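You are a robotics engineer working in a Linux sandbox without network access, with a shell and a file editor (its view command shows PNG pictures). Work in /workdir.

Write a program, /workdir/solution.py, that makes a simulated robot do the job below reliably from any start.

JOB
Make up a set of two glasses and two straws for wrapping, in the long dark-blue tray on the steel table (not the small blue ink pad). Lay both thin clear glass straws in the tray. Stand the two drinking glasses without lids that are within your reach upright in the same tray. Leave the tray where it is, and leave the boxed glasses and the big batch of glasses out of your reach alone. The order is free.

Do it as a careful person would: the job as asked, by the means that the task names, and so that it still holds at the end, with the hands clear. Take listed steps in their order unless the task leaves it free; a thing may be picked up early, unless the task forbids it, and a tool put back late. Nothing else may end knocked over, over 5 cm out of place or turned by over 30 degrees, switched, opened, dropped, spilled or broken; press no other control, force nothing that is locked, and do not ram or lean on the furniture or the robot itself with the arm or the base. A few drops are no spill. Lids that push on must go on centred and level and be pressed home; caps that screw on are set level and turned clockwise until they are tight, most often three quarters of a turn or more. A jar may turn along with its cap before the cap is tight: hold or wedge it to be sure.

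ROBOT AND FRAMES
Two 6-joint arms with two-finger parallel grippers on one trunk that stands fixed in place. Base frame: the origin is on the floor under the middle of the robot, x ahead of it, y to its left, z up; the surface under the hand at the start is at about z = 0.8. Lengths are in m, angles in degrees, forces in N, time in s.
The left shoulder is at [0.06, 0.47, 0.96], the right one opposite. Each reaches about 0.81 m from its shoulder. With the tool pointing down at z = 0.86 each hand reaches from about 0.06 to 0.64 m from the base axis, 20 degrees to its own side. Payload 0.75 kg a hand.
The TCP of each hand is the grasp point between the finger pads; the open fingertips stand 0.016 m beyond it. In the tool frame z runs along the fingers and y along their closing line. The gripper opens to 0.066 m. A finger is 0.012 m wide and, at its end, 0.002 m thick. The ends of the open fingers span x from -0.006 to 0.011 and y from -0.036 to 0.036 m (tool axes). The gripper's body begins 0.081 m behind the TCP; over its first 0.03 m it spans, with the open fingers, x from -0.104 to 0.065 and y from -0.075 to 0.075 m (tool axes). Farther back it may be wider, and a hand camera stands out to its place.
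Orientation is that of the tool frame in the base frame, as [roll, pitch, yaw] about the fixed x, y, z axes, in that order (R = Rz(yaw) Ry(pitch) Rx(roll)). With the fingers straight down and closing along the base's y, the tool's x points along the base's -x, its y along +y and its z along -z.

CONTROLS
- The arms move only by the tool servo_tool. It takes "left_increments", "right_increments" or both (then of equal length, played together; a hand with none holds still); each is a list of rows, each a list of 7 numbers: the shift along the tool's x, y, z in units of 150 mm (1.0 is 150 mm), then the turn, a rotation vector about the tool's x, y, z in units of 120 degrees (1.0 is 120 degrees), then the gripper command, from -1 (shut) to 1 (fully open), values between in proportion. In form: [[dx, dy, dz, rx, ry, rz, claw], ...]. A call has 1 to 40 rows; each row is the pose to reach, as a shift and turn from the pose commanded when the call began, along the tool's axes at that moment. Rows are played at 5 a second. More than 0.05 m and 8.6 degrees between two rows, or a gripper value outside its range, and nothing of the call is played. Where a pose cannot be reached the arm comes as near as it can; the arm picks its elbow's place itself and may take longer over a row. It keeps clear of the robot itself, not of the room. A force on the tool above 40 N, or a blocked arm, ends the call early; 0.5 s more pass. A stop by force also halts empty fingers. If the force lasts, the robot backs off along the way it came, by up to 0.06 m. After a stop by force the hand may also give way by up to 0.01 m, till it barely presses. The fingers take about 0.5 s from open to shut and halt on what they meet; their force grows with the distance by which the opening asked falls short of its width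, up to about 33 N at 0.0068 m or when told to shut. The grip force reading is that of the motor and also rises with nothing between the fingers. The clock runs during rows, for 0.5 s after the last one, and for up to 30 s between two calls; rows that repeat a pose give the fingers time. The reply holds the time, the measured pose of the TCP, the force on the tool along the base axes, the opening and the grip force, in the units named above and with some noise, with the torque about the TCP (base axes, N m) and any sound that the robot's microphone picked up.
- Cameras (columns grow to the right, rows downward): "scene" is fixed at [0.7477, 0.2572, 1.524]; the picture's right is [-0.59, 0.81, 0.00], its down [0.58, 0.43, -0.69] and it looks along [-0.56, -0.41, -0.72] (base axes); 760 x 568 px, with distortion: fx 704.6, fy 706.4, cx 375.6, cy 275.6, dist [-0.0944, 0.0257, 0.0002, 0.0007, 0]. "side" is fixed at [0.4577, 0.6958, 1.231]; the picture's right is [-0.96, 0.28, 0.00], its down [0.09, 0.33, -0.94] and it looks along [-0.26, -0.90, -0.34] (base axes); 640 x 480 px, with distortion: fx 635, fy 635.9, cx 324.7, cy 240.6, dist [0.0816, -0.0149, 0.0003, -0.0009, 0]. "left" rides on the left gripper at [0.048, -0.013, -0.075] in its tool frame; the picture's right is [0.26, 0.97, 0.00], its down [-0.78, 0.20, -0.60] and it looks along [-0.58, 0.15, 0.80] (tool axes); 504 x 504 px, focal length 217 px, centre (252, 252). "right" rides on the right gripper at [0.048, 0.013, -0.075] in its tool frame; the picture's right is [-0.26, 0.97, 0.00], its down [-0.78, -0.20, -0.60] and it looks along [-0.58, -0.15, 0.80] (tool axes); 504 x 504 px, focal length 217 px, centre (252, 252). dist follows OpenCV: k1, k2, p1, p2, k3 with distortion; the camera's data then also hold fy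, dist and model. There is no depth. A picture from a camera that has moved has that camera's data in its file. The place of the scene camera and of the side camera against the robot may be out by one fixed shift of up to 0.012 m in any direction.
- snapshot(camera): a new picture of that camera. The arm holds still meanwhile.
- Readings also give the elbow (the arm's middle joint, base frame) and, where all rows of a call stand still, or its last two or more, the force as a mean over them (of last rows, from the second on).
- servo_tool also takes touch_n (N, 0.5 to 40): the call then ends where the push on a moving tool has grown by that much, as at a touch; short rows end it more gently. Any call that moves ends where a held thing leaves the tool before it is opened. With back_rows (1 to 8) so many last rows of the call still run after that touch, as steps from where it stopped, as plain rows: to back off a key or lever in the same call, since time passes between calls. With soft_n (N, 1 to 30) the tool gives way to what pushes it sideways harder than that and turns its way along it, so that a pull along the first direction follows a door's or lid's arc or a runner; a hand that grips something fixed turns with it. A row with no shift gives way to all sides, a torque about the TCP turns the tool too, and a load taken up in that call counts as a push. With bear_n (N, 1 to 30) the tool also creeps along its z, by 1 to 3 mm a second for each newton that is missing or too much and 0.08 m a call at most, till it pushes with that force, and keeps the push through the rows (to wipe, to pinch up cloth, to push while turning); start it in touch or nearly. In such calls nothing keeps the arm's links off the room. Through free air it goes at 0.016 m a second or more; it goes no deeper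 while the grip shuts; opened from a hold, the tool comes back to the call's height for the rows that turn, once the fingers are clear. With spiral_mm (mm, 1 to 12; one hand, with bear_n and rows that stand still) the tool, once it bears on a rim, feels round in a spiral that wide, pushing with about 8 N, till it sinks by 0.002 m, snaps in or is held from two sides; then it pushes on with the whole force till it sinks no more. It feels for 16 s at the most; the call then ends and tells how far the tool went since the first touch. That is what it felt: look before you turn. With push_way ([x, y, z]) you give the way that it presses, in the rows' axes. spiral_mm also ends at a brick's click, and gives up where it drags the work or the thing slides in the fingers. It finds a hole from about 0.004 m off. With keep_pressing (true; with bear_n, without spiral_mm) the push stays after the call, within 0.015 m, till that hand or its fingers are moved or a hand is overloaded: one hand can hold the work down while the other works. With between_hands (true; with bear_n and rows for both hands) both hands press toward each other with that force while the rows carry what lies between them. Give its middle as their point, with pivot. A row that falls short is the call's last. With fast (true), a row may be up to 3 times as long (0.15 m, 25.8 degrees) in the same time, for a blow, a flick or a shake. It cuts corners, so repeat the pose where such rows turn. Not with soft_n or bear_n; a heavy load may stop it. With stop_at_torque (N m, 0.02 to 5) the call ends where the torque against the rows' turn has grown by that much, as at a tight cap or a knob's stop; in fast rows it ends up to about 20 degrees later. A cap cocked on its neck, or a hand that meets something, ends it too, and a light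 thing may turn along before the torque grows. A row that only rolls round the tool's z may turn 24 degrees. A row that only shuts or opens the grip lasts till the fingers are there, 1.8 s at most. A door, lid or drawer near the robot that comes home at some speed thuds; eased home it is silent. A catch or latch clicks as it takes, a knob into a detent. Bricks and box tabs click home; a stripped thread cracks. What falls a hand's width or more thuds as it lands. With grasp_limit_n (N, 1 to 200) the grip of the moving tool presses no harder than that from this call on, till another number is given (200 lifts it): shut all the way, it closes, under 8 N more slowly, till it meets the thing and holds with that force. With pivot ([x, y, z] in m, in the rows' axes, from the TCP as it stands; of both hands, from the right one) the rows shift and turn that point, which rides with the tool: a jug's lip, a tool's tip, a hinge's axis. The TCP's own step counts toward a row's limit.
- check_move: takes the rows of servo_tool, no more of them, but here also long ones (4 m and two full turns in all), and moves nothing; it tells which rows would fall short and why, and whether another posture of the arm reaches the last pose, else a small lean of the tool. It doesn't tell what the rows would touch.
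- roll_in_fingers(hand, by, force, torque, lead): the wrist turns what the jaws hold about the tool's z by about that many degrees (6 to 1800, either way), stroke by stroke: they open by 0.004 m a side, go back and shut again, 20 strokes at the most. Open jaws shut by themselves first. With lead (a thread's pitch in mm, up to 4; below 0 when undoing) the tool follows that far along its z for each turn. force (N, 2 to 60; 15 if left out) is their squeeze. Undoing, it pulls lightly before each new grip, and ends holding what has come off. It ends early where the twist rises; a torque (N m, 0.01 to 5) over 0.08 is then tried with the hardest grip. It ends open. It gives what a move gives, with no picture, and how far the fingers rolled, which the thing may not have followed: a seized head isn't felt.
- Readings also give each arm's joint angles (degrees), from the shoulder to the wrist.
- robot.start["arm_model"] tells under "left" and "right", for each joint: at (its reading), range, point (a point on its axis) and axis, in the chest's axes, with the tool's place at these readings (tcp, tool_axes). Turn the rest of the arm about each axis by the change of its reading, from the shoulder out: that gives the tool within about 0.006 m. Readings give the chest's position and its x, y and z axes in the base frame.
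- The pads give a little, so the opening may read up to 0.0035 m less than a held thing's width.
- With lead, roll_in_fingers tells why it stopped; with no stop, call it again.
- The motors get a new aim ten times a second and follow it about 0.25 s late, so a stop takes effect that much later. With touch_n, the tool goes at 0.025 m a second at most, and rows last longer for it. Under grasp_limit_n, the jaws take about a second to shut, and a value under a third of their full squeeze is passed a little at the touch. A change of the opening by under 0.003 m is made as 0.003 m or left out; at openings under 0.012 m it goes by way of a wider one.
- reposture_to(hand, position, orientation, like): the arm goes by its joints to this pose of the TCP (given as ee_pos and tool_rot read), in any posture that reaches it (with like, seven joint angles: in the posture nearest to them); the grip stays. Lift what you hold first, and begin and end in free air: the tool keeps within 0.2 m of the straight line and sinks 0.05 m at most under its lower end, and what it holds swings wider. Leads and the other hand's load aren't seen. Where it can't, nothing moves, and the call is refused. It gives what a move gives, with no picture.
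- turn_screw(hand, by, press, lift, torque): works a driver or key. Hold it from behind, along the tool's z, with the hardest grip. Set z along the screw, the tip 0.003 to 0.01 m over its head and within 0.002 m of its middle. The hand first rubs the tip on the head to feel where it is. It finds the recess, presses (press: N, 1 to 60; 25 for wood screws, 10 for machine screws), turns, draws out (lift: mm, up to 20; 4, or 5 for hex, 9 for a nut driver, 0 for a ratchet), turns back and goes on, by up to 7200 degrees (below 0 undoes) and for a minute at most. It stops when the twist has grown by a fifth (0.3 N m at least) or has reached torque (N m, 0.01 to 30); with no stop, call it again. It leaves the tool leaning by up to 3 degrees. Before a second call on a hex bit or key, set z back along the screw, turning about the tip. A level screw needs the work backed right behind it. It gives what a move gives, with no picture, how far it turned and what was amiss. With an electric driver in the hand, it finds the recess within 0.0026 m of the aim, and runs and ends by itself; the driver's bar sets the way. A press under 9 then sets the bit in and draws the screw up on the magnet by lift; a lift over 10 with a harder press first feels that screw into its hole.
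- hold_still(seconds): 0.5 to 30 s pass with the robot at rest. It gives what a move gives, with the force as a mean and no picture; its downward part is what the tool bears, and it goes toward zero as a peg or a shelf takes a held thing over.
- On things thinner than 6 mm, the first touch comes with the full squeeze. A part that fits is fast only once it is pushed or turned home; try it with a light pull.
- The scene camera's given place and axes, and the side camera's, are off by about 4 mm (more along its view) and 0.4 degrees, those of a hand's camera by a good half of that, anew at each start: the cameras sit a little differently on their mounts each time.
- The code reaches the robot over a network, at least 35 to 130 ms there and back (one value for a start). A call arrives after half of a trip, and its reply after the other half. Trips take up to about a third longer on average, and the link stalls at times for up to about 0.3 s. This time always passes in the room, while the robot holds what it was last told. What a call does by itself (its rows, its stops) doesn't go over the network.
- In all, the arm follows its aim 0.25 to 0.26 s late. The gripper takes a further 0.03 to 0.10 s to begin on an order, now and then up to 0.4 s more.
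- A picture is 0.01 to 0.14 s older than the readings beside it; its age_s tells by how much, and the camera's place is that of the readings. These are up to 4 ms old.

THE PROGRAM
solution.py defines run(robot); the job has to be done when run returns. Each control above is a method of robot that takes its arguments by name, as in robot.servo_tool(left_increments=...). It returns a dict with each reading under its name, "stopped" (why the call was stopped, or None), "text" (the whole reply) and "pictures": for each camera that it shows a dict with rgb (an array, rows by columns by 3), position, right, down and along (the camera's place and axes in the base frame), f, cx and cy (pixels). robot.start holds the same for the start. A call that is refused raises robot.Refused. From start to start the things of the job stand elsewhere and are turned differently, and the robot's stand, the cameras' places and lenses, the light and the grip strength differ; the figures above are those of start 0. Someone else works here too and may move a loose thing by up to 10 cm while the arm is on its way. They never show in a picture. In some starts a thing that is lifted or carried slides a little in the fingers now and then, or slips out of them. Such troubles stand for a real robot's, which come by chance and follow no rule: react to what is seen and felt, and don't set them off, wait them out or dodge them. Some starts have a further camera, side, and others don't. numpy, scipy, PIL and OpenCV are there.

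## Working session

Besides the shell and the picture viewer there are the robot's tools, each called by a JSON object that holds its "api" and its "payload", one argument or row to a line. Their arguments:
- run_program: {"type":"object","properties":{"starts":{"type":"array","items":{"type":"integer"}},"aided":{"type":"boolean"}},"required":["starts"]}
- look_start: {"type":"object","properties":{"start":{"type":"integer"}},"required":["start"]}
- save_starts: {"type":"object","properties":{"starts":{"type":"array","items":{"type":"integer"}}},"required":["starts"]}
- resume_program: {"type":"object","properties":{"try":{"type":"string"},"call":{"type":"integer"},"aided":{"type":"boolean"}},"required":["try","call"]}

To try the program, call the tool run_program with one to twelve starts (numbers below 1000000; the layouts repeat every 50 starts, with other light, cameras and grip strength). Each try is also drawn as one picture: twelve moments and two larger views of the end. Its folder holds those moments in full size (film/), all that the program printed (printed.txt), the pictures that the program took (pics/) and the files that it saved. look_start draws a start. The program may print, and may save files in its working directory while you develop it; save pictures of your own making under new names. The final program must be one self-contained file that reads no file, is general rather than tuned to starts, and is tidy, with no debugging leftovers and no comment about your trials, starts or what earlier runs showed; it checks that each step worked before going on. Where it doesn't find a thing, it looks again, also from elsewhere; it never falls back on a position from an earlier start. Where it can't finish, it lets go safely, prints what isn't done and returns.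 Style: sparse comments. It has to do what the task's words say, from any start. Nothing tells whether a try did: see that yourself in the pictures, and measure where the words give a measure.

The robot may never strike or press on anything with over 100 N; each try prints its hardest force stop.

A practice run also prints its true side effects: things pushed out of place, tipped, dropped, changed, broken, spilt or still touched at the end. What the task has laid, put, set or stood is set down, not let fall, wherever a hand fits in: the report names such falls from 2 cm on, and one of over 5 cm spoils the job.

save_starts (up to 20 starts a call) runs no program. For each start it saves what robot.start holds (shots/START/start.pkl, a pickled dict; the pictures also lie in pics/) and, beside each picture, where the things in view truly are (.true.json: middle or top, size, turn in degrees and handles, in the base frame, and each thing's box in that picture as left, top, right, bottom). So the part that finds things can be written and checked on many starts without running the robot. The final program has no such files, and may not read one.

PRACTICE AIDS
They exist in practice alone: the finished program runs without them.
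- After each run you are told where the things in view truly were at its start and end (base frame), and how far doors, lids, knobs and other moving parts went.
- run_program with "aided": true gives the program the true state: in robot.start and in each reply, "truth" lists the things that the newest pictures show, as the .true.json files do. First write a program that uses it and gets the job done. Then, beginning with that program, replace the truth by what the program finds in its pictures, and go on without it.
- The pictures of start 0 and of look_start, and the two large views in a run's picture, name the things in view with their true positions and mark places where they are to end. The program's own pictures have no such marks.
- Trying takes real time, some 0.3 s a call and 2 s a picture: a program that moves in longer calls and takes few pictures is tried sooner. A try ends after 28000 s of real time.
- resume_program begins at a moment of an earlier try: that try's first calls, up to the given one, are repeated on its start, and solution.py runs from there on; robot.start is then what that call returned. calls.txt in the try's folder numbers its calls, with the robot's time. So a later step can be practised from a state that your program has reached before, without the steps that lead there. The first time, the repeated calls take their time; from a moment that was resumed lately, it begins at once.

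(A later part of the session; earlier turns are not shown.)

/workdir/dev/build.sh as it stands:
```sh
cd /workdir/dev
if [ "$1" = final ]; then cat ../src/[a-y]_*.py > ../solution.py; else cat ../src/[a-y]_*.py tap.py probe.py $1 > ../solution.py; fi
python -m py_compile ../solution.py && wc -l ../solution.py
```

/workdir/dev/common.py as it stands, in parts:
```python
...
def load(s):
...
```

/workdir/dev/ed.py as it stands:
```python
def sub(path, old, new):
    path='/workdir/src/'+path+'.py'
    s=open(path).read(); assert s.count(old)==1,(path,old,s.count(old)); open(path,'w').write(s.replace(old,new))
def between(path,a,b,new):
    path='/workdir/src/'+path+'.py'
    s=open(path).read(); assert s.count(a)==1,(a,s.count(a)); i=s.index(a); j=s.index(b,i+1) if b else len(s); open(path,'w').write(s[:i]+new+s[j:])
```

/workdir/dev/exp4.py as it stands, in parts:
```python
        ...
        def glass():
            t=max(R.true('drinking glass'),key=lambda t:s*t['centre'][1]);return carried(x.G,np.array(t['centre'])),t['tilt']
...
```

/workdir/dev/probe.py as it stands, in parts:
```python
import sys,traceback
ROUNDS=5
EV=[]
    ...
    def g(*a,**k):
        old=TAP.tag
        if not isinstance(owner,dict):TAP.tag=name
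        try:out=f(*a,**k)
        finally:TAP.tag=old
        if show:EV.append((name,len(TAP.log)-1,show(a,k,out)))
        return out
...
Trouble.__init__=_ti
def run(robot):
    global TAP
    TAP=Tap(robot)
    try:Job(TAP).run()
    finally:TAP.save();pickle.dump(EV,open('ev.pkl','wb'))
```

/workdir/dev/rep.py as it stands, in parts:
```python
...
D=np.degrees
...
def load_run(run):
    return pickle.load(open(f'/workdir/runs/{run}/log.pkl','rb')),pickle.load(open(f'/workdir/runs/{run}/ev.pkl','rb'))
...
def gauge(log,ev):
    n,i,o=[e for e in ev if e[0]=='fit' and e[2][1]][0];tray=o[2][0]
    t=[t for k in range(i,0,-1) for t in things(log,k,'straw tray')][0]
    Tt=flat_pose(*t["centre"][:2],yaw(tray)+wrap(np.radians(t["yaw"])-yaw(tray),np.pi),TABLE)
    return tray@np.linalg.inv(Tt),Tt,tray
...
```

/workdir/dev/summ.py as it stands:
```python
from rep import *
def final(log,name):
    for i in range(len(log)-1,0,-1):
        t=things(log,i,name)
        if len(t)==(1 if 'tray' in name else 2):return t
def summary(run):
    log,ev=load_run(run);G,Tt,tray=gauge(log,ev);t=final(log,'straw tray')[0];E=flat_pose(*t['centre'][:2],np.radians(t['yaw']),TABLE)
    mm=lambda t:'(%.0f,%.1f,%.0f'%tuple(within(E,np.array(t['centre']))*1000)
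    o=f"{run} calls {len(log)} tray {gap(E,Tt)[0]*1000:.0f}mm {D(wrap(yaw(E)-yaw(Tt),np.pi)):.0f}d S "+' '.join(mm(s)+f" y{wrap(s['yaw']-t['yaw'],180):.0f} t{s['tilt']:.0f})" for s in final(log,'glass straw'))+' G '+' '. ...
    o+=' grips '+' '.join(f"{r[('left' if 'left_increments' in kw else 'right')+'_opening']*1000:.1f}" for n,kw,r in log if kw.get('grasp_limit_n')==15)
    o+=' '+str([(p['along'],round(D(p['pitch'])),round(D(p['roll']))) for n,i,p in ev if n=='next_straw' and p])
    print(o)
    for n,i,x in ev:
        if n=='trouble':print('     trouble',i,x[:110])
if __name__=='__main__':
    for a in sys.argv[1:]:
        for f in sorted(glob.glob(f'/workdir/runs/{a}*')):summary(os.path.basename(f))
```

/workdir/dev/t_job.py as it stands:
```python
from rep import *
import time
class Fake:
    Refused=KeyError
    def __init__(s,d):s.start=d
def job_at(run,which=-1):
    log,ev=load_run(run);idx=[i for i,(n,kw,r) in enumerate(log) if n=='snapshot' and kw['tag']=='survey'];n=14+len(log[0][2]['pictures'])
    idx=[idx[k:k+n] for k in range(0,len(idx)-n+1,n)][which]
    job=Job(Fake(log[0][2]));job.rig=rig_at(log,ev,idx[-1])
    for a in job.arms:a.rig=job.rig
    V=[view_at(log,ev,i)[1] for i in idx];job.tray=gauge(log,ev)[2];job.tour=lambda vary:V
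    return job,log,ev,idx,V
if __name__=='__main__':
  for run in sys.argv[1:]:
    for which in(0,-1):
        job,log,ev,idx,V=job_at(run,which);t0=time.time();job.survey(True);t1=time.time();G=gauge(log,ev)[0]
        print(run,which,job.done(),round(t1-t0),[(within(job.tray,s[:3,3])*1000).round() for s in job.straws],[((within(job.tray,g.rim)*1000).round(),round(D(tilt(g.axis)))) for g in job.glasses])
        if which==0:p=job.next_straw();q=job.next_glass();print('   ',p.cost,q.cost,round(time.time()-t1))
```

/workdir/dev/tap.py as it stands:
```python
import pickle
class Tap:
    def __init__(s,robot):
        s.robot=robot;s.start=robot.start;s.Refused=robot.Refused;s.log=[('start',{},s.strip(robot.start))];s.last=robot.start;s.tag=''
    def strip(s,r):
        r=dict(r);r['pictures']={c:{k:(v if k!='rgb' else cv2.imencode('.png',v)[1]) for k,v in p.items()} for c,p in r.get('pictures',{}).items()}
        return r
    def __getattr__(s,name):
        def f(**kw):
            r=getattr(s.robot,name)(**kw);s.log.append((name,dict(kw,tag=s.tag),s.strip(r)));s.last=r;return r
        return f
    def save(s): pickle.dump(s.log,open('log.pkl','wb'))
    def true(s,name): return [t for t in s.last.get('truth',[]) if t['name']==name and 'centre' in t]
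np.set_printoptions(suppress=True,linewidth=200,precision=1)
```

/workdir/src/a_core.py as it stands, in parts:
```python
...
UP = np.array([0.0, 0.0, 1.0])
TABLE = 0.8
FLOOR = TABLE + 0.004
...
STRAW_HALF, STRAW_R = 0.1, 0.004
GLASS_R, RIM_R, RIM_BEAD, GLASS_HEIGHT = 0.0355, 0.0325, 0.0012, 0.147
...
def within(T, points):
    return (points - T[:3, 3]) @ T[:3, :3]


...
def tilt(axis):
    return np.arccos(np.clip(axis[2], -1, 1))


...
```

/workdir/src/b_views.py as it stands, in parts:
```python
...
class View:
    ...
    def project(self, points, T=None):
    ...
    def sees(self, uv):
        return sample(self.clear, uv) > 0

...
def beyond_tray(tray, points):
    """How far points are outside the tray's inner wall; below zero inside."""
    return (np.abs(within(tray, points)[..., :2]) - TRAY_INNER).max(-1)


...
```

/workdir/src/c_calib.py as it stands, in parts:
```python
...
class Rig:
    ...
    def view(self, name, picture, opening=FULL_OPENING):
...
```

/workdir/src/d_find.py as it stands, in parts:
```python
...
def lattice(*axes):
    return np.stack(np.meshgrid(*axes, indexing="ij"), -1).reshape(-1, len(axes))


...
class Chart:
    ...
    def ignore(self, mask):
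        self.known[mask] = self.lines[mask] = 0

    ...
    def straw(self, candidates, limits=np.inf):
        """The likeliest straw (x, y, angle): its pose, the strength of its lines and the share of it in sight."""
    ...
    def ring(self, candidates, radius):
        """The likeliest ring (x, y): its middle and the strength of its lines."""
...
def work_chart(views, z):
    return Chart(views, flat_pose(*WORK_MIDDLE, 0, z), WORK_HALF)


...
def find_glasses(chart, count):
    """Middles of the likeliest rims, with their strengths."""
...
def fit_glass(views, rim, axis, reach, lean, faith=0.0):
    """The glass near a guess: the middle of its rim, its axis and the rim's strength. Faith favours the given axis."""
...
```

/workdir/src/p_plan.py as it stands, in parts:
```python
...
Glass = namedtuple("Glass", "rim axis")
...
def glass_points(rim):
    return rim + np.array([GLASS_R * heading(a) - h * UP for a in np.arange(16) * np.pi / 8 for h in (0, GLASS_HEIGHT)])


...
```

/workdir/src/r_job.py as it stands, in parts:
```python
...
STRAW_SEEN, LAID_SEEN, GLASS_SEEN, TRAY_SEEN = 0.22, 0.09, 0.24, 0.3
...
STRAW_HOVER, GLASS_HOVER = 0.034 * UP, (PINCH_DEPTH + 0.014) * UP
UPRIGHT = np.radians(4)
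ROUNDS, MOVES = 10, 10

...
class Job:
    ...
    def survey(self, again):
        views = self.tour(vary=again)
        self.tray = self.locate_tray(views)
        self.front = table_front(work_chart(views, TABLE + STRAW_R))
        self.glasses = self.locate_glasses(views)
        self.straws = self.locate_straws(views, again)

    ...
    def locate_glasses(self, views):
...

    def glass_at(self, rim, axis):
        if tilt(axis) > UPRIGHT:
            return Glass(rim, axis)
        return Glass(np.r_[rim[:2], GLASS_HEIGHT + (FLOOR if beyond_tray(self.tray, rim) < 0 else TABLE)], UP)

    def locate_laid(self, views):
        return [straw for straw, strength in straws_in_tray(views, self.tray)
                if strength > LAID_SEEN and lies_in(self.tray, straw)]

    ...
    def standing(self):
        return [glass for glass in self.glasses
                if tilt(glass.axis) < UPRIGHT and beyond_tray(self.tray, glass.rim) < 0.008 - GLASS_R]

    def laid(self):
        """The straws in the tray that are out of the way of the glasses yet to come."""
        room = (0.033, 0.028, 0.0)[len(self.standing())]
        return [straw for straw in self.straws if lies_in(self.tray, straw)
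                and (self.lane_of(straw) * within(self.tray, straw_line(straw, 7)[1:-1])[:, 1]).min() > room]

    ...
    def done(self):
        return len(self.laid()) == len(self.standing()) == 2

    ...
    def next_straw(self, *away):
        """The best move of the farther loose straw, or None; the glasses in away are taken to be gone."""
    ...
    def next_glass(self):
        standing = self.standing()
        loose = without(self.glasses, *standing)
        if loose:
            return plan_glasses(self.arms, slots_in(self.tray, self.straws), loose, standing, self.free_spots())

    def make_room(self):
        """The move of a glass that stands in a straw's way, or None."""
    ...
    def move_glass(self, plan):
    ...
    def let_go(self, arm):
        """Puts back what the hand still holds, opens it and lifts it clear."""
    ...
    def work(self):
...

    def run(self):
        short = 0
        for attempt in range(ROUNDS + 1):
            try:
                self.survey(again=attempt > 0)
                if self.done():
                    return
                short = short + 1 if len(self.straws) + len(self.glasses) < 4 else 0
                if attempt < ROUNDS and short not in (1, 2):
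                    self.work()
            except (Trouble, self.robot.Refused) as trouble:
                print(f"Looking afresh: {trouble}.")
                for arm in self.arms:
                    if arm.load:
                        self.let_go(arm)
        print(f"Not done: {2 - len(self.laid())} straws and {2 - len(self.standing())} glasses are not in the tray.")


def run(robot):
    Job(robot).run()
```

```bash
cd /workdir/dev; cat > z.py <<'EOF'
from ed import *
between('r_job','    def run(self):','def run(robot):','''    def run(self):
        short = 0
        for attempt in range(ROUNDS + 1):
            try:
                for arm in self.arms:
                    if arm.load:
                        self.let_go(arm)
                self.survey(again=attempt > 0)
                if self.done():
                    print("Both straws lie in the tray and both glasses stand in it.")
                    return
                # A thing that is missing is looked for twice more before the rest is done without it.
                short = short + 1 if len(self.straws) + len(self.glasses) < 4 else 0
                if attempt < ROUNDS and short not in (1, 2):
                    self.work()
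            except (Trouble, self.robot.Refused) as trouble:
                print(f"Looking afresh: {trouble}.")
        print(f"Not done: {2 - len(self.laid())} straws and {2 - len(self.standing())} glasses are not in the tray.")


''')
sub('r_job','ROUNDS, MOVES = 10, 10','ROUNDS, MOVES = 12, 10')
EOF
python z.py
python - <<'EOF'
import glob,pickle
for f in sorted(glob.glob('/workdir/runs/02[4-6]*/log.pkl')):
    print(f.split('/')[-2],list(pickle.load(open(f,'rb'))[0][2]['pictures']),end='; ')
EOF
cat > exp10.py <<'EOF'
# dev only: sets one glass down on a straw, or a glass first, to practise recovery
_mg=Job.move_glass
_seed=lambda:int(TAP.start['left_ee_pos'][0]*1e4+TAP.start['right_ee_pos'][1]*1e4)%997
def _off(self,plan):
    n=_off.n=getattr(_off,'n',0)+1
    if n==1+_seed()%2 and beyond_tray(self.tray,plan.spot)<0:
        side=1 if _seed()%4<2 else -1
        print('off',n,side)
        plan=plan._replace(spot=plan.spot+side*.014*self.tray[:3,1]+.007*UP)
    return _mg(self,plan)
Job.move_glass=_off
EOF
cat > exp11.py <<'EOF'
# dev only: a glass first, to practise making room
_w=Job.work
def _first(self):
    if not hasattr(_first,'n'):
        _first.n=1
        self.move_glass(self.next_glass())
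        self.move_glass(self.next_glass())
    _w(self)
Job.work=_first
EOF
sh build.sh exp10.py
```

```text
024_start10 ['scene', 'right', 'left', 'side']; 024_start11 ['scene', 'right', 'left', 'side']; 024_start12 ['scene', 'right', 'left', 'side']; 024_start13 ['scene', 'right', 'left', 'side']; 024_start14 ['scene', 'right', 'left', 'side']; 024_start15 ['scene', 'right', 'left', 'side']; 024_start16 ['scene', 'right', 'left', 'side']; 024_start17 ['scene', 'right', 'left', 'side']; 024_start18 ['scene', 'right', 'left', 'side']; 024_start19 ['scene', 'right', 'left', 'side']; 024_start21 ['scene', 'right', 'left', 'side']; 024_start8 ['scene', 'right', 'left', 'side']; 025_start1 ['scene', 'right', 'left', 'side']; 025_start12 ['scene', 'right', 'left', 'side']; 025_start13 ['scene', 'right', 'left', 'side']; 025_start20 ['scene', 'right', 'left', 'side']; 025_start22 ['scene', 'right', 'left', 'side']; 025_start6 ['scene', 'right', 'left', 'side']; 026_start23 ['scene', 'right', 'left', 'side']; 026_start24 ['scene', 'right', 'left', 'side']; 026_start25 ['scene', 'right', 'left', 'side']; 026_start26 ['scene', 'right', 'left', 'side']; 026_start27 ['scene', 'right', 'left', 'side']; 026_start28 ['scene', 'right', 'left', 'side']; 026_start29 ['scene', 'right', 'left', 'side']; 026_start30 ['scene', 'right', 'left', 'side']; 1639 ../solution.py
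```

{"api": "run_program", "payload": {
  "starts": [2,3,14,28],
  "aided": true
}}

```text
start 2: the program ran to its end; ended at 388 s after 225 calls; force stops 0; side effects: none; picture: runs/030_start2/film.png
truly, at the start (base frame, m): glass straw middle [0.245, 0.079, 0.804], turned -107.0 degrees; straw tray top [0.436, 0.094, 0.803], turned -82.0 degrees; glass straw middle [0.34, 0.132, 0.804], turned 91.0 degrees; drinking glass middle [0.454, 0.273, 0.874], turned 90.0 degrees; drinking glass middle [0.455, -0.1, 0.874], turned 112.0 degrees; spray bottle trigger middle [0.487, -0.285, 1.025], turned to -0.0 degrees (shut 0.0, open 20.0); sponge middle [0.33, -0.23, 0.816]; spray bottle middle [0.5, -0.25, 0.935], turned 70.0 degrees; straw tray middle [0.436, 0.094, 0.811], turned -82.0 degrees; ink pad middle [0.39, 0.38, 0.808], turned -90.0 degrees; kitchen scale tare button middle [0.514, 0.355, 0.819], slid to -0.0 (shut 0.0, open 0.002); long sample box flap middle [0.712, -0.125, 0.998], turned to 150.1 degrees (shut 0.0, open 190.0); rubber stamp middle [0.4, 0.51, 0.837], turned -85.0 degrees; reject tray middle [0.655, -0.095, 0.815], turned -90.0 degrees; kitchen scale middle [0.6, 0.41, 0.809], turned -90.0 degrees
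truly, at the end (base frame, m): glass straw middle [0.482, 0.102, 0.808], turned -83.0 degrees; glass straw middle [0.39, 0.091, 0.808], turned 97.0 degrees; drinking glass middle [0.431, 0.145, 0.878], turned 69.0 degrees; drinking glass middle [0.442, 0.051, 0.878], turned 142.0 degrees; spray bottle trigger middle [0.487, -0.285, 1.025], turned to -0.0 degrees (shut 0.0, open 20.0); ink pad middle [0.39, 0.38, 0.808], turned -90.0 degrees; rubber stamp middle [0.4, 0.51, 0.837], turned -85.0 degrees; sponge middle [0.33, -0.23, 0.816]; spray bottle middle [0.5, -0.25, 0.935], turned 70.0 degrees; kitchen scale tare button middle [0.514, 0.355, 0.819], slid to -0.0 (shut 0.0, open 0.002); black plastic lid middle [0.599, 0.562, 0.882], turned 54.0 degrees
truly, parts that move: spray bottle trigger turns from 0 (shut) to 20 (open) degrees: -0 at the start, -0 to -0 on the way, -0 at the end; kitchen scale tare button slides from 0 (shut) to 2 (open) mm: -0 at the start, -0 to -0 on the way, -0 at the end; long sample box flap turns from 0 (shut) to 190 (open) degrees: 150.1 at the start, 150.1 to 150.1 on the way, 150.1 at the end
off 1 1
Looking afresh: the glass does not stand as it was put.
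Both straws lie in the tray and both glasses stand in it.

start 3: the program ran to its end; ended at 622 s after 329 calls; force stops 0; side effects: none; picture: runs/030_start3/film.png
truly, at the start (base frame, m): glass straw middle [0.256, 0.195, 0.804], turned 94.0 degrees; straw tray top [0.461, 0.075, 0.803], turned 107.0 degrees; glass straw middle [0.327, 0.065, 0.804], turned 87.0 degrees; drinking glass middle [0.32, 0.26, 0.874], turned -90.0 degrees; drinking glass middle [0.245, -0.083, 0.874], turned 0.0 degrees; ink pad middle [0.39, 0.38, 0.808], turned -90.0 degrees; straw tray middle [0.461, 0.075, 0.811], turned 107.0 degrees; sponge middle [0.33, -0.23, 0.816]; kitchen scale tare button middle [0.514, 0.355, 0.819], slid to -0.0 (shut 0.0, open 0.002); spray bottle middle [0.5, -0.25, 0.935], turned 70.0 degrees; spray bottle trigger middle [0.487, -0.285, 1.025], turned to -0.0 degrees (shut 0.0, open 20.0); rubber stamp middle [0.4, 0.51, 0.837], turned -85.0 degrees; kitchen scale middle [0.6, 0.41, 0.809], turned -90.0 degrees; reject tray middle [0.655, -0.095, 0.815], turned -90.0 degrees; long sample box flap middle [0.712, -0.125, 0.998], turned to 150.1 degrees (shut 0.0, open 190.0); black plastic lid middle [0.599, 0.562, 0.882], turned 54.0 degrees
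truly, at the end (base frame, m): glass straw middle [0.47, 0.089, 0.808], turned 108.0 degrees; straw tray top [0.461, 0.075, 0.803], turned 107.0 degrees; glass straw middle [0.417, 0.06, 0.808], turned 107.0 degrees; drinking glass middle [0.32, 0.26, 0.874], turned -90.0 degrees; drinking glass middle [0.489, 0.04, 0.886], turned 6.0 degrees; spray bottle trigger middle [0.487, -0.285, 1.025], turned to -0.0 degrees (shut 0.0, open 20.0); ink pad middle [0.39, 0.38, 0.808], turned -90.0 degrees; sponge middle [0.33, -0.23, 0.816]; spray bottle middle [0.5, -0.25, 0.935], turned 70.0 degrees; kitchen scale tare button middle [0.514, 0.355, 0.819], slid to -0.0 (shut 0.0, open 0.002)
truly, parts that move: kitchen scale tare button slides from 0 (shut) to 2 (open) mm: -0 at the start, -0 to -0 on the way, -0 at the end; spray bottle trigger turns from 0 (shut) to 20 (open) degrees: -0 at the start, -0 to -0 on the way, -0 at the end; long sample box flap turns from 0 (shut) to 190 (open) degrees: 150.1 at the start, 150.1 to 150.1 on the way, 150.1 at the end; short sample box flap turns from 0 (shut) to 190 (open) degrees: 112 at the start, 112 to 112 on the way, 112 at the end
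Looking afresh: the glass has slid in the fingers.
off 2 -1
Looking afresh: the glass does not stand as it was put.
Looking afresh: the glass does not get down.
Not done: 1 straws and 2 glasses are not in the tray.

start 14: the program ran to its end; ended at 443 s after 244 calls; force stops 0; side effects: none; picture: runs/030_start14/film.png
truly, at the start (base frame, m): glass straw middle [0.256, 0.053, 0.804], turned -88.0 degrees; straw tray top [0.482, 0.027, 0.803], turned 89.0 degrees; glass straw middle [0.31, 0.03, 0.804], turned -90.0 degrees; drinking glass middle [0.255, 0.228, 0.874], turned -179.0 degrees; drinking glass middle [0.286, -0.144, 0.874], turned -170.0 degrees; sponge middle [0.33, -0.28, 0.816]; spray bottle trigger middle [0.487, -0.334, 1.025], turned to -0.0 degrees (shut 0.0, open 20.0); straw tray middle [0.482, 0.027, 0.811], turned 89.0 degrees; ink pad middle [0.39, 0.33, 0.808], turned -90.0 degrees; spray bottle middle [0.5, -0.3, 0.935], turned 70.0 degrees; kitchen scale tare button middle [0.514, 0.305, 0.819], slid to -0.0 (shut 0.0, open 0.002); rubber stamp middle [0.4, 0.46, 0.837], turned -85.0 degrees; long sample box flap middle [0.712, -0.175, 0.998], turned to 150.1 degrees (shut 0.0, open 190.0)
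truly, at the end (base frame, m): glass straw middle [0.527, 0.029, 0.808], turned -92.0 degrees; straw tray top [0.481, 0.027, 0.803], turned 89.0 degrees; glass straw middle [0.431, 0.025, 0.808], turned -90.0 degrees; drinking glass middle [0.469, 0.069, 0.878], turned 170.0 degrees; drinking glass middle [0.481, -0.029, 0.878], turned -165.0 degrees; spray bottle trigger middle [0.487, -0.334, 1.025], turned to -0.0 degrees (shut 0.0, open 20.0); rubber stamp middle [0.4, 0.46, 0.837], turned -85.0 degrees; sponge middle [0.33, -0.28, 0.816]; ink pad middle [0.39, 0.33, 0.808], turned -90.0 degrees; spray bottle middle [0.5, -0.3, 0.935], turned 70.0 degrees; packing slip middle [0.31, 0.6, 0.8], its own corners [[0.277, 0.655, 0.8], [0.269, 0.55, 0.8], [0.343, 0.545, 0.8], [0.351, 0.65, 0.8]], 100% lying open; kitchen scale tare button middle [0.514, 0.305, 0.819], slid to -0.0 (shut 0.0, open 0.002); black plastic lid middle [0.598, 0.512, 0.882], turned 54.0 degrees; black plastic lid middle [0.599, 0.512, 0.849], turned -133.0 degrees
truly, parts that move: spray bottle trigger turns from 0 (shut) to 20 (open) degrees: -0 at the start, -0 to -0 on the way, -0 at the end; kitchen scale tare button slides from 0 (shut) to 2 (open) mm: -0 at the start, -0 to -0 on the way, -0 at the end; long sample box flap turns from 0 (shut) to 190 (open) degrees: 150.1 at the start, 150.1 to 150.1 on the way, 150.1 at the end; short sample box flap turns from 0 (shut) to 190 (open) degrees: 112 at the start, 112 to 112 on the way, 112 at the end
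Looking afresh: a straw does not lie in the tray as it should.
Looking afresh: a straw does not lie in the tray as it should.
off 1 1
Both straws lie in the tray and both glasses stand in it.

start 28: the program ran to its end; ended at 288 s after 171 calls; force stops 0; side effects: none; picture: runs/030_start28/film.png
truly, at the start (base frame, m): glass straw middle [0.241, -0.018, 0.804], turned -79.0 degrees; straw tray top [0.405, -0.038, 0.803], turned -90.0 degrees; glass straw middle [0.31, -0.02, 0.804], turned -90.0 degrees; drinking glass middle [0.448, 0.149, 0.874], turned 156.0 degrees; drinking glass middle [0.289, -0.211, 0.874], turned -180.0 degrees; ink pad middle [0.39, 0.28, 0.808], turned -90.0 degrees; straw tray middle [0.405, -0.038, 0.811], turned -90.0 degrees; kitchen scale tare button middle [0.514, 0.255, 0.819], slid to -0.0 (shut 0.0, open 0.002); rubber stamp middle [0.4, 0.41, 0.837], turned -85.0 degrees; sponge middle [0.33, -0.33, 0.816]; spray bottle trigger middle [0.487, -0.384, 1.025], turned to -0.0 degrees (shut 0.0, open 20.0); kitchen scale middle [0.6, 0.31, 0.809], turned -90.0 degrees; spray bottle middle [0.5, -0.35, 0.935], turned 70.0 degrees; black plastic lid middle [0.598, 0.462, 0.882], turned 54.0 degrees
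truly, at the end (base frame, m): glass straw middle [0.354, -0.04, 0.808], turned -90.0 degrees; straw tray top [0.407, -0.038, 0.803], turned -90.0 degrees; glass straw middle [0.453, -0.04, 0.808], turned -90.0 degrees; drinking glass middle [0.407, 0.016, 0.878], turned 123.0 degrees; drinking glass middle [0.393, -0.082, 0.878], turned -173.0 degrees; spray bottle trigger middle [0.487, -0.384, 1.025], turned to -0.0 degrees (shut 0.0, open 20.0); sponge middle [0.33, -0.33, 0.816]; rubber stamp middle [0.4, 0.41, 0.837], turned -85.0 degrees; packing slip middle [0.31, 0.55, 0.8], its own corners [[0.277, 0.605, 0.8], [0.269, 0.5, 0.8], [0.343, 0.495, 0.8], [0.351, 0.6, 0.8]], 100% lying open; spray bottle middle [0.5, -0.35, 0.935], turned 70.0 degrees; ink pad middle [0.39, 0.28, 0.808], turned -90.0 degrees; kitchen scale tare button middle [0.514, 0.255, 0.819], slid to -0.0 (shut 0.0, open 0.002); black plastic lid middle [0.599, 0.462, 0.849], turned -133.0 degrees
truly, parts that move: kitchen scale tare button slides from 0 (shut) to 2 (open) mm: -0 at the start, -0 to -0 on the way, -0 at the end; spray bottle trigger turns from 0 (shut) to 20 (open) degrees: -0 at the start, -0 to -0 on the way, -0 at the end; long sample box flap turns from 0 (shut) to 190 (open) degrees: 150.1 at the start, 150.1 to 150.1 on the way, 150.1 at the end
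off 2 1
Both straws lie in the tray and both glasses stand in it.
```

```bash
cd /workdir/dev; python summ.py 030; python rep.py 030_start3 | grep -v -e leaning_straw | awk '$1>=100' | cut -c1-180; python rep.py 030_start14 | grep -v -e leaning_straw -e fit_glass | cut -c1-180 | head -50
```

```text
030_start14 calls 245 tray 1mm 0d S (3,-46.0,8 y-1 t0) (-3,50.0,8 y1 t0) G (42,12.7,78 t0) (-56,-1.0,78 t0) grips 6.6 6.9 [(-0.03, 20, 0), (-0.03, 10, -12)]
     trouble 66 a straw does not lie in the tray as it should
     trouble 126 a straw does not lie in the tray as it should
030_start2 calls 226 tray 2mm -1d S (-4,46.9,8 y0 t31) (-5,-45.8,8 y0 t30) G (-53,1.5,78 t0) (41,1.0,78 t0) grips 6.8 6.7 [(-0.03, 0, 12), (-0.03, 10, -12)]
     trouble 110 the glass does not stand as it was put
030_start28 calls 172 tray 2mm 0d S (2,-53.0,8 y0 t55) (2,46.0,8 y0 t33) G (-54,0.0,78 t0) (44,-14.0,78 t0) grips 6.6 6.9 [(-0.05, 0, 0), (-0.05, 0, 12)]
030_start3 calls 330 tray 0mm 0d S (11,-12.7,8 y1 t95) (-1,46.5,8 y0 t31) G (218,80.8,74 t0) (-42,-16.5,86 t5) grips 6.9 6.9 [(-0.05, 10, 0), (-0.075, 30, 0)]
     trouble 98 the glass has slid in the fingers
     trouble 162 the glass does not stand as it was put
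     trouble 217 the glass does not get down
== 030_start3
138 find_glasses 0.48 [-90 254] 0.46 [217  82]
138 fit_glass str 0.63 err [ 0 -3  1] t0.4/0 guess [-1 -1 -2] t0.0/0
138 fit_glass str 0.64 err [ 0  2 -1] t0.3/0 guess [ 0  2 -2] t0.0/0
138 straws_in_tray 0.33 [-1 45] 0.23 [ 16 -43]
138 survey s[-1 45]z8 s[ 16 -43]z8 g[-87 254]t0 g[216  81]t0 laid 2 standing 0
138 next_glass cost=4.053 arm=left glass=[-87 254] spot=[-40   0] pitch=25 yaw=-71 spot_yaw=-61
141 fit_glass str 0.63 err [-1  1 -2] t0.4/0 guess [ 1 -3  0] t0.0/0
149 fit_glass str 0.45 err [-2  1  0] t0.7/0 guess [ 1  0 -1] t0.5/0
152 fit_glass str 0.47 err [-5  1  0] t0.5/0 guess [-3  1 -1] t0.1/0
154 fit_glass str 0.51 err [ 0  0 -3] t0.6/1 guess [-4  0  0] t0.2/1
154 tray_from [1 0] 0.1
157 fit_glass str 0.49 err [ 0  0 -2] t0.3/0 guess [ 0  0 -2] t0.3/0
157 tray_from [0 0] -0.1
162 fit_glass str 0.50 err [ 7  0 -3] t2.6/8 guess [-4  1 -4] t0.0/8
162 trouble the glass does not stand as it was put
199 find_glasses 0.50 [217  82] 0.27 [-37  -4]
199 fit_glass str 0.61 err [ 0  2 -1] t0.6/0 guess [ 1  2 -2] t0.0/0
199 fit_glass str 0.54 err [ 0  0 -2] t8.3/8 guess [7 0 5] t0.0/8
199 straws_in_tray 0.35 [-1 45] 0.27 [ 16 -46]
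199 survey s[-1 45]z8 s[ 16 -46]z8 g[216  82]t0 g[-40  -1]t8 laid 2 standing 0
199 next_glass cost=4.325 arm=left glass=[-40  -1] spot=[-40  -1] pitch=25 yaw=-61 spot_yaw=-61
202 fit_glass str 0.67 err [-1  1 -2] t7.9/8 guess [ 0  0 -2] t8.3/8
209   pic left s(15,-9,8 y1 t112)
209 fit_glass str 0.49 err [-1  0 -2] t2.6/3 guess [ 2 -6 -6] t0.4/3
211 fit_glass str 0.49 err [-1  1 -2] t0.3/0 guess [-1  1 -2] t0.2/0
211 tray_from [0 0] 0.1
214   pic left s(15,1,8 y1 t107)
214 fit_glass str 0.46 err [-1  0 -2] t0.7/1 guess [ 0  0 -2] t0.4/1
214 tray_from [0 0] -0.0
217 trouble the glass does not get down
257 find_glasses 0.47 [217  82] 0.20 [-38 -25]
257 fit_glass str 0.59 err [ 0  1 -1] t0.4/0 guess [ 1  2 -2] t0.0/0
257 straws_in_tray 0.33 [-1 44] 0.22 [ 13 -14]
257 survey s[-1 44]z8 s[ 13 -14]z8 g[216  81]t0 laid 1 standing 0
293 find_glasses 0.46 [216  82] 0.20 [-50 -20]
293 fit_glass str 0.61 err [ 0  2 -1] t0.2/0 guess [ 0  3 -2] t0.0/0
293 straws_in_tray 0.36 [-1 45] 0.22 [ 12 -14]
293 survey s[-1 45]z8 s[ 12 -14]z8 g[216  81]t0 laid 1 standing 0
329 find_glasses 0.46 [216  82] 0.17 [-36 -24]
329 fit_glass str 0.61 err [ 0  2 -1] t0.5/0 guess [ 0  2 -2] t0.0/0
329 straws_in_tray 0.39 [-1 45] 0.23 [ 12 -14]
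329 survey s[-1 45]z8 s[ 12 -14]z8 g[216  81]t0 laid 1 standing 0
== 030_start14
40 fit 18 learn=False share 0.38 d[2 0]
40 fit 18 learn=True share 0.90 d[0 0]
40 find_glasses 0.50 [-174  192] 0.47 [198 229]
40 straws_in_tray 0.02 [-57 -52] 0.00 [-50 -50]
40 straws_at 0.45 [ 26 226] 0.39 [  7 173]
40 survey s[ 26 226]z4 s[  0 171]z4 g[-173  192]t0 g[199 229]t0 laid 0 standing 0
40 next_straw cost=2.453 arm=left straw=[  0 171] along=-0.03 pitch=20 roll=0 aperture=0.032 lane=1 facing=-1
43 refit_straw confirm_straw str 0.44 share 0.77 err [-10 -0 0.4] guess err [-0 -1 0.0]
47 refit_straw confirm_straw str 0.46 share 0.77 err [-9 -0 0.4] guess err [-0 -0 0.4]
55 tray_from [1 0] -1.5
55 refit_straw held_along str 0.33 share 0.84 err [4 1 0.7] guess err [-4 0 0.7]
66 straws_in_tray 0.36 [-21  45] 0.00 [ 3 39]
66 trouble a straw does not lie in the tray as it should
103 find_glasses 0.49 [-174  193] 0.43 [198 229]
103 straws_in_tray 0.31 [-3 45] 0.01 [-16  46]
103 straws_at 0.41 [ 18 225]
103 straws_at 0.22 [ 23 223]
103 survey s[-3 45]z8 s[ 17 225]z4 g[-173  192]t0 g[199 229]t0 laid 1 standing 0
103 next_straw cost=2.361 arm=left straw=[ 17 225] along=-0.03 pitch=10 roll=-12 aperture=0.032 lane=-1 facing=-1
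106 refit_straw confirm_straw str 0.37 share 0.77 err [-8 0 0.2] guess err [-5 -1 0.2]
107 refit_straw confirm_straw str 0.37 share 0.77 err [-8 0 0.2] guess err [-5 0 0.2]
115 tray_from [1 0] -0.8
115 refit_straw held_along str 0.29 share 0.85 err [-1 -0 -0.8] guess err [-7 -0 0.2]
126 straws_in_tray 0.38 [-22  46] 0.29 [  2 -45]
126 trouble a straw does not lie in the tray as it should
163 find_glasses 0.49 [-174  192] 0.48 [198 229]
163 straws_in_tray 0.32 [-3 46] 0.29 [  4 -45]
163 survey s[-3 46]z8 s[  4 -45]z8 g[-173  192]t0 g[199 229]t0 laid 2 standing 0
163 next_glass cost=3.608 arm=left glass=[199 229] spot=[41  0] pitch=20 yaw=-52 spot_yaw=-59
174   pic left g(41,17,115)
174 tray_from [1 3] -0.2
177 tray_from [1 3] -0.3
183 next_glass cost=4.399 arm=right glass=[-173  192] spot=[-54   1] pitch=25 yaw=55 spot_yaw=62
197 tray_from [0 1] -0.0
200 tray_from [0 1] 0.2
244 find_glasses 0.43 [42 11] 0.40 [-56  -5]
244 straws_in_tray 0.27 [  5 -46] 0.31 [-3 50]
244 survey s[  5 -46]z8 s[-3 50]z8 g[42 13]t0 g[-55  -2]t0 laid 2 standing 2
```

View /workdir/runs/030_start3/film.png

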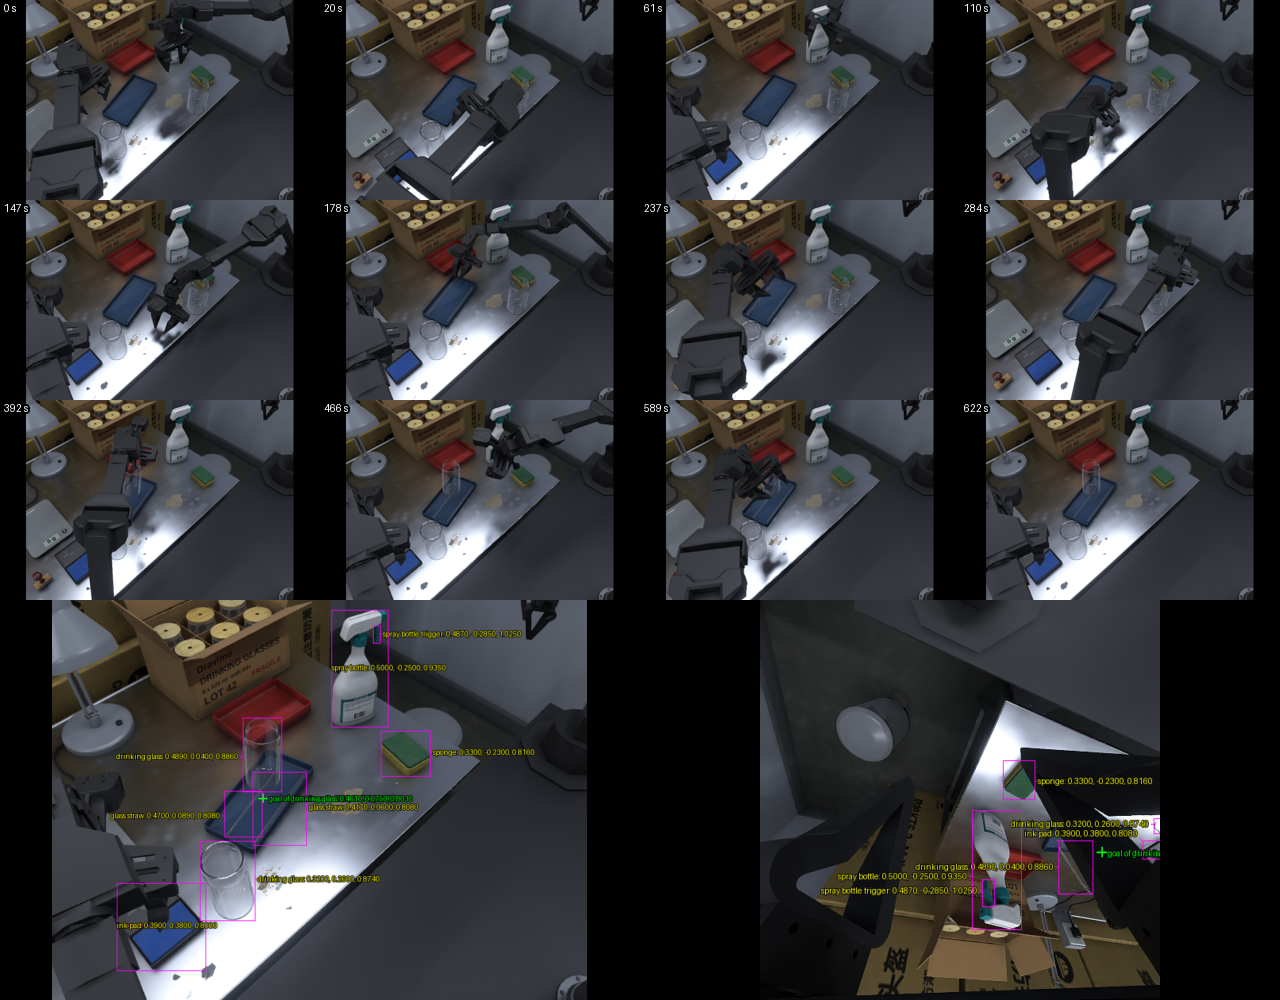

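```bash
cd /workdir/dev; cat > z.py <<'EOF'
from ed import *
between('r_job','    def locate_glasses(self, views):','    def glass_at','''    def locate_glasses(self, views):
        """The open glasses, looked for at the table's level and then as if they stood on a straw."""
        glasses = []
        for foot in ((TABLE + FLOOR) / 2, FLOOR + 2 * STRAW_R):
            for rim, strength in find_glasses(work_chart(views, foot + GLASS_HEIGHT), glasses):
                if strength > GLASS_SEEN:
                    seeing = [view for view in views if view.sees(view.project(glass_points(rim))).mean() > 0.7]
                    nearest = sorted(seeing or views, key=lambda view: np.linalg.norm(view.eye - rim))[:4]
                    glasses.append(self.glass_at(*fit_glass(nearest, rim, UP, (0.006, 0.006, 0.006), 0.15)[:2]))
            if len(glasses) == 2:
                break
        return glasses

''')
between('d_find','def find_glasses(chart, count):','def edge_strength','''def find_glasses(chart, known):
    """Middles of the likeliest rims apart from those of known glasses, with their strengths."""
    candidates = lattice(*[np.arange(-h + 0.03, h - 0.03, 0.003) for h in chart.half])
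    found = [(glass.rim, None) for glass in known]
    while len(found) < 2:
        for rim, _ in found:
            chart.ignore(np.linalg.norm(chart.points - rim, axis=-1) < GLASS_R + 0.004)
        found.append(chart.ring(candidates, RIM_R))
    return found[len(known):]


''')
EOF
python z.py; cat > z.py <<'EOF'
from t_job import *
for which in(-3,-2,-1):
    job,log,ev,idx,V=job_at('030_start3',which);t0=time.time();job.survey(True)
    print(which,job.done(),round(time.time()-t0),[(within(job.tray,s[:3,3])*1000).round() for s in job.straws],[((within(job.tray,g.rim)*1000).round(),round(D(tilt(g.axis)))) for g in job.glasses],len(job.standing()),len(job.laid()))
t0=time.time();p=job.next_straw();print(p and p.cost,time.time()-t0);p=job.make_room();print(p,time.time()-t0)
EOF
python z.py
```

```text
-3 False 8 [array([-1., 44.,  8.]), array([ 14., -14.,   8.])] [(array([217.,  80., 147.]), 0), (array([-41.,  -9., 161.]), 5)] 0 1
-2 False 8 [array([-1., 45.,  8.]), array([ 12., -14.,   8.])] [(array([216.,  80., 147.]), 0), (array([-42.,  -9., 161.]), 5)] 0 1
-1 False 8 [array([-0., 45.,  8.]), array([ 12., -14.,   8.])] [(array([216.,  80., 147.]), 0), (array([-41.,  -8., 161.]), 6)] 0 1
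None 0.4983327388763428
GlassPlan(cost=np.float64(4.371454598381225), arm=<lib.Arm object at 0x7feffabab5c0>, glass=Glass(rim=array([0.5, 0. , 1. ]), axis=array([-0.1, -0. ,  1. ])), spot=array([ 0.3, -0. ,  0.9]), pitch=np.float64(0.4363323129985824), yaw=np.float64(-1.053811447961447), spot_yaw=np.float64(-1.18263798374611)) 4.217107057571411
```

```bash
cd /workdir/dev; cat > z.py <<'EOF'
from rep import *
S=[];C=[]
for f in sorted(glob.glob('/workdir/runs/02[4569]*')+glob.glob('/workdir/runs/030*')):
    run=os.path.basename(f);log,ev=load_run(run);G,Tt,tray=gauge(log,ev)
    for n,i,o in ev:
        if n!='fit_glass':continue
        rim,axis,st=o[1];tag=log[i][1].get('tag')
        if st<.24 or tilt(axis)>UPRIGHT:continue
        dz=(rim[2]-GLASS_HEIGHT-(FLOOR if beyond_tray(tray,rim)<0 else TABLE))*1000
        if tag=='survey':S.append((dz,D(tilt(axis))))
        if tag=='confirm_glass':C.append((dz,D(tilt(axis))))
for X in(S,C):print(len(X),np.percentile(X,[0,1,10,50,90,99,100],axis=0).T)
EOF
python z.py
```

```text
226 [[-2.7 -1.8 -0.6  0.8  2.   3.   3.8]
 [ 0.   0.   0.1  0.4  0.9  1.6  2. ]]
131 [[-2.5 -2.2 -1.1  0.7  2.4  4.4  6.1]
 [ 0.   0.1  0.2  0.4  0.9  3.2  4. ]]
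```

```bash
cd /workdir/dev; cat > z.py <<'EOF'
from ed import *
between('r_job','    def glass_at','    def locate_laid','''    def glass_at(self, rim, axis):
        """A glass that neither leans nor is raised stands squarely on the table or the tray's floor."""
        level = GLASS_HEIGHT + (FLOOR if beyond_tray(self.tray, rim) < 0 else TABLE)
        if tilt(axis) > UPRIGHT or rim[2] > level + RAISED:
            return Glass(rim, axis)
        return Glass(np.r_[rim[:2], level], UP)

''')
sub('r_job','''        return [glass for glass in self.glasses
                if tilt(glass.axis) < UPRIGHT and beyond_tray(self.tray, glass.rim) < 0.008 - GLASS_R]''','''        return [glass for glass in self.glasses if beyond_tray(self.tray, glass.rim) < 0.008 - GLASS_R
                and tilt(glass.axis) < UPRIGHT and glass.rim[2] < FLOOR + GLASS_HEIGHT + RAISED]''')
sub('r_job','UPRIGHT = np.radians(4)','UPRIGHT, RAISED = np.radians(4), 0.007')
EOF
python z.py; sed -i 's/^ROUNDS=5/ROUNDS=8/' probe.py; sh build.sh exp11.py
```

```text
1644 ../solution.py
```

{"api": "run_program", "payload": {
  "starts": [4,5,7],
  "aided": true
}}

```text
start 4: the program ran to its end; ended at 879 s after 405 calls; force stops 0; side effects: none; picture: runs/031_start4/film.png
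truly, at the start (base frame, m): glass straw middle [0.242, 0.032, 0.804], turned -84.0 degrees; straw tray top [0.468, 0.009, 0.803], turned 89.0 degrees; glass straw middle [0.324, 0.027, 0.804], turned 88.0 degrees; drinking glass middle [0.4, 0.209, 0.874], turned -170.0 degrees; drinking glass middle [0.34, -0.131, 0.874], turned 90.0 degrees; sponge middle [0.33, -0.28, 0.816]; straw tray middle [0.468, 0.009, 0.811], turned 89.0 degrees; spray bottle middle [0.5, -0.3, 0.935], turned 70.0 degrees; spray bottle trigger middle [0.487, -0.334, 1.025], turned to -0.0 degrees (shut 0.0, open 20.0); ink pad middle [0.39, 0.33, 0.808], turned -90.0 degrees; kitchen scale tare button middle [0.514, 0.305, 0.819], slid to -0.0 (shut 0.0, open 0.002); reject tray middle [0.655, -0.145, 0.815], turned -90.0 degrees; long sample box flap middle [0.712, -0.175, 0.998], turned to 150.1 degrees (shut 0.0, open 190.0); rubber stamp middle [0.4, 0.46, 0.837], turned -85.0 degrees; kitchen scale middle [0.6, 0.36, 0.809], turned -90.0 degrees
truly, at the end (base frame, m): glass straw middle [0.242, 0.032, 0.804], turned -84.0 degrees; straw tray top [0.468, 0.009, 0.803], turned 89.0 degrees; glass straw middle [0.324, 0.027, 0.804], turned 88.0 degrees; drinking glass middle [0.47, 0.063, 0.878], turned 167.0 degrees; drinking glass middle [0.268, -0.131, 0.874], turned 110.0 degrees; spray bottle trigger middle [0.487, -0.334, 1.025], turned to -0.0 degrees (shut 0.0, open 20.0); rubber stamp middle [0.4, 0.46, 0.837], turned -85.0 degrees; sponge middle [0.33, -0.28, 0.816]; ink pad middle [0.39, 0.33, 0.808], turned -90.0 degrees; packing slip middle [0.31, 0.6, 0.8], its own corners [[0.277, 0.655, 0.8], [0.269, 0.55, 0.8], [0.343, 0.545, 0.8], [0.351, 0.65, 0.8]], 100%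 lying open; spray bottle middle [0.5, -0.3, 0.935], turned 70.0 degrees; kitchen scale tare button middle [0.514, 0.305, 0.819], slid to -0.0 (shut 0.0, open 0.002); black plastic lid middle [0.598, 0.512, 0.882], turned 54.0 degrees
truly, parts that move: spray bottle trigger turns from 0 (shut) to 20 (open) degrees: -0 at the start, -0 to -0 on the way, -0 at the end; kitchen scale tare button slides from 0 (shut) to 2 (open) mm: -0 at the start, -0 to -0 on the way, -0 at the end; long sample box flap turns from 0 (shut) to 190 (open) degrees: 150.1 at the start, 150.1 to 150.1 on the way, 150.1 at the end; short sample box flap turns from 0 (shut) to 190 (open) degrees: 112 at the start, 112 to 112 on the way, 112 at the end
Looking afresh: nothing more can be moved.
Looking afresh: nothing more can be moved.
Looking afresh: nothing more can be moved.
Looking afresh: nothing more can be moved.
Looking afresh: nothing more can be moved.
Looking afresh: nothing more can be moved.
Looking afresh: nothing more can be moved.
Looking afresh: nothing more can be moved.
Not done: 2 straws and 1 glasses are not in the tray.

start 5: the program ran to its end; ended at 933 s after 402 calls; force stops 0; side effects: none; picture: runs/031_start5/film.png
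truly, at the start (base frame, m): glass straw middle [0.278, 0.082, 0.804], turned -93.0 degrees; straw tray top [0.48, 0.028, 0.803], turned -99.0 degrees; glass straw middle [0.374, 0.095, 0.804], turned -86.0 degrees; drinking glass middle [0.288, 0.264, 0.874], turned 117.0 degrees; drinking glass middle [0.246, -0.097, 0.874], turned -43.0 degrees; sponge middle [0.33, -0.23, 0.816]; spray bottle trigger middle [0.487, -0.285, 1.025], turned to -0.0 degrees (shut 0.0, open 20.0); straw tray middle [0.48, 0.028, 0.811], turned -99.0 degrees; spray bottle middle [0.5, -0.25, 0.935], turned 70.0 degrees; ink pad middle [0.39, 0.38, 0.808], turned -90.0 degrees; long sample box flap middle [0.712, -0.125, 0.998], turned to 150.1 degrees (shut 0.0, open 190.0); reject tray middle [0.655, -0.095, 0.815], turned -90.0 degrees
truly, at the end (base frame, m): glass straw middle [0.278, 0.082, 0.804], turned -93.0 degrees; straw tray top [0.48, 0.028, 0.803], turned -99.0 degrees; glass straw middle [0.374, 0.095, 0.804], turned -86.0 degrees; drinking glass middle [0.487, 0.069, 0.878], turned 99.0 degrees; drinking glass middle [0.266, -0.125, 0.874], turned -43.0 degrees; spray bottle trigger middle [0.487, -0.285, 1.025], turned to -0.0 degrees (shut 0.0, open 20.0); ink pad middle [0.39, 0.38, 0.808], turned -90.0 degrees; sponge middle [0.33, -0.23, 0.816]; spray bottle middle [0.5, -0.25, 0.935], turned 70.0 degrees
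truly, parts that move: spray bottle trigger turns from 0 (shut) to 20 (open) degrees: -0 at the start, -0 to -0 on the way, -0 at the end; long sample box flap turns from 0 (shut) to 190 (open) degrees: 150.1 at the start, 150.1 to 150.1 on the way, 150.1 at the end; kitchen scale tare button slides from 0 (shut) to 2 (open) mm: -0 at the start, -0 to -0 on the way, -0 at the end; short sample box flap turns from 0 (shut) to 190 (open) degrees: 112 at the start, 112 to 112 on the way, 112 at the end; desk lamp switch slides from 0 (shut) to 2 (open) mm: -0 at the start, -0 to -0 on the way, -0 at the end
Looking afresh: nothing more can be moved.
Looking afresh: nothing more can be moved.
Looking afresh: nothing more can be moved.
Looking afresh: nothing more can be moved.
Looking afresh: nothing more can be moved.
Looking afresh: nothing more can be moved.
Looking afresh: nothing more can be moved.
Looking afresh: nothing more can be moved.
Not done: 2 straws and 1 glasses are not in the tray.

start 7: the program ran to its end; ended at 1177 s after 550 calls; force stops 0; side effects: none; picture: runs/031_start7/film.png
truly, at the start (base frame, m): glass straw middle [0.234, -0.072, 0.804], turned -94.0 degrees; straw tray top [0.485, 0.005, 0.803], turned 90.0 degrees; glass straw middle [0.343, -0.013, 0.804], turned 66.0 degrees; drinking glass middle [0.353, 0.158, 0.874], turned -20.0 degrees; drinking glass middle [0.37, -0.195, 0.874], turned -174.0 degrees; ink pad middle [0.39, 0.28, 0.808], turned -90.0 degrees; straw tray middle [0.485, 0.005, 0.811], turned 90.0 degrees; kitchen scale tare button middle [0.514, 0.255, 0.819], slid to -0.0 (shut 0.0, open 0.002); sponge middle [0.33, -0.33, 0.816]; rubber stamp middle [0.4, 0.41, 0.837], turned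 -85.0 degrees; spray bottle middle [0.5, -0.35, 0.935], turned 70.0 degrees; kitchen scale middle [0.6, 0.31, 0.809], turned -90.0 degrees
truly, at the end (base frame, m): glass straw middle [0.436, 0.007, 0.808], turned -91.0 degrees; straw tray top [0.483, 0.005, 0.803], turned 87.0 degrees; glass straw middle [0.529, 0.0, 0.808], turned 88.0 degrees; drinking glass middle [0.481, -0.05, 0.878], turned -46.0 degrees; drinking glass middle [0.486, 0.059, 0.878], turned -112.0 degrees; spray bottle trigger middle [0.487, -0.384, 1.025], turned to -0.0 degrees (shut 0.0, open 20.0); sponge middle [0.33, -0.33, 0.816]; rubber stamp middle [0.4, 0.41, 0.837], turned -85.0 degrees; packing slip middle [0.31, 0.55, 0.8], its own corners [[0.277, 0.605, 0.8], [0.269, 0.5, 0.8], [0.343, 0.495, 0.8], [0.351, 0.6, 0.8]], 100% lying open; spray bottle middle [0.5, -0.35, 0.935], turned 70.0 degrees; ink pad middle [0.39, 0.28, 0.808], turned -90.0 degrees; kitchen scale tare button middle [0.514, 0.255, 0.819], slid to -0.0 (shut 0.0, open 0.002)
truly, parts that move: kitchen scale tare button slides from 0 (shut) to 2 (open) mm: -0 at the start, -0 to -0 on the way, -0 at the end; spray bottle trigger turns from 0 (shut) to 20 (open) degrees: -0 at the start, -0 to -0 on the way, -0 at the end; long sample box flap turns from 0 (shut) to 190 (open) degrees: 150.1 at the start, 150.1 to 150.1 on the way, 150.1 at the end; short sample box flap turns from 0 (shut) to 190 (open) degrees: 112 at the start, 112 to 112 on the way, 112 at the end; desk lamp switch slides from 0 (shut) to 2 (open) mm: -0 at the start, -0 to -0 on the way, -0 at the end
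Looking afresh: nothing more can be moved.
Looking afresh: nothing more can be moved.
Looking afresh: nothing more can be moved.
Looking afresh: nothing more can be moved.
Looking afresh: nothing more can be moved.
Looking afresh: nothing more can be moved.
Looking afresh: the straw is not where it was.
Both straws lie in the tray and both glasses stand in it.
```

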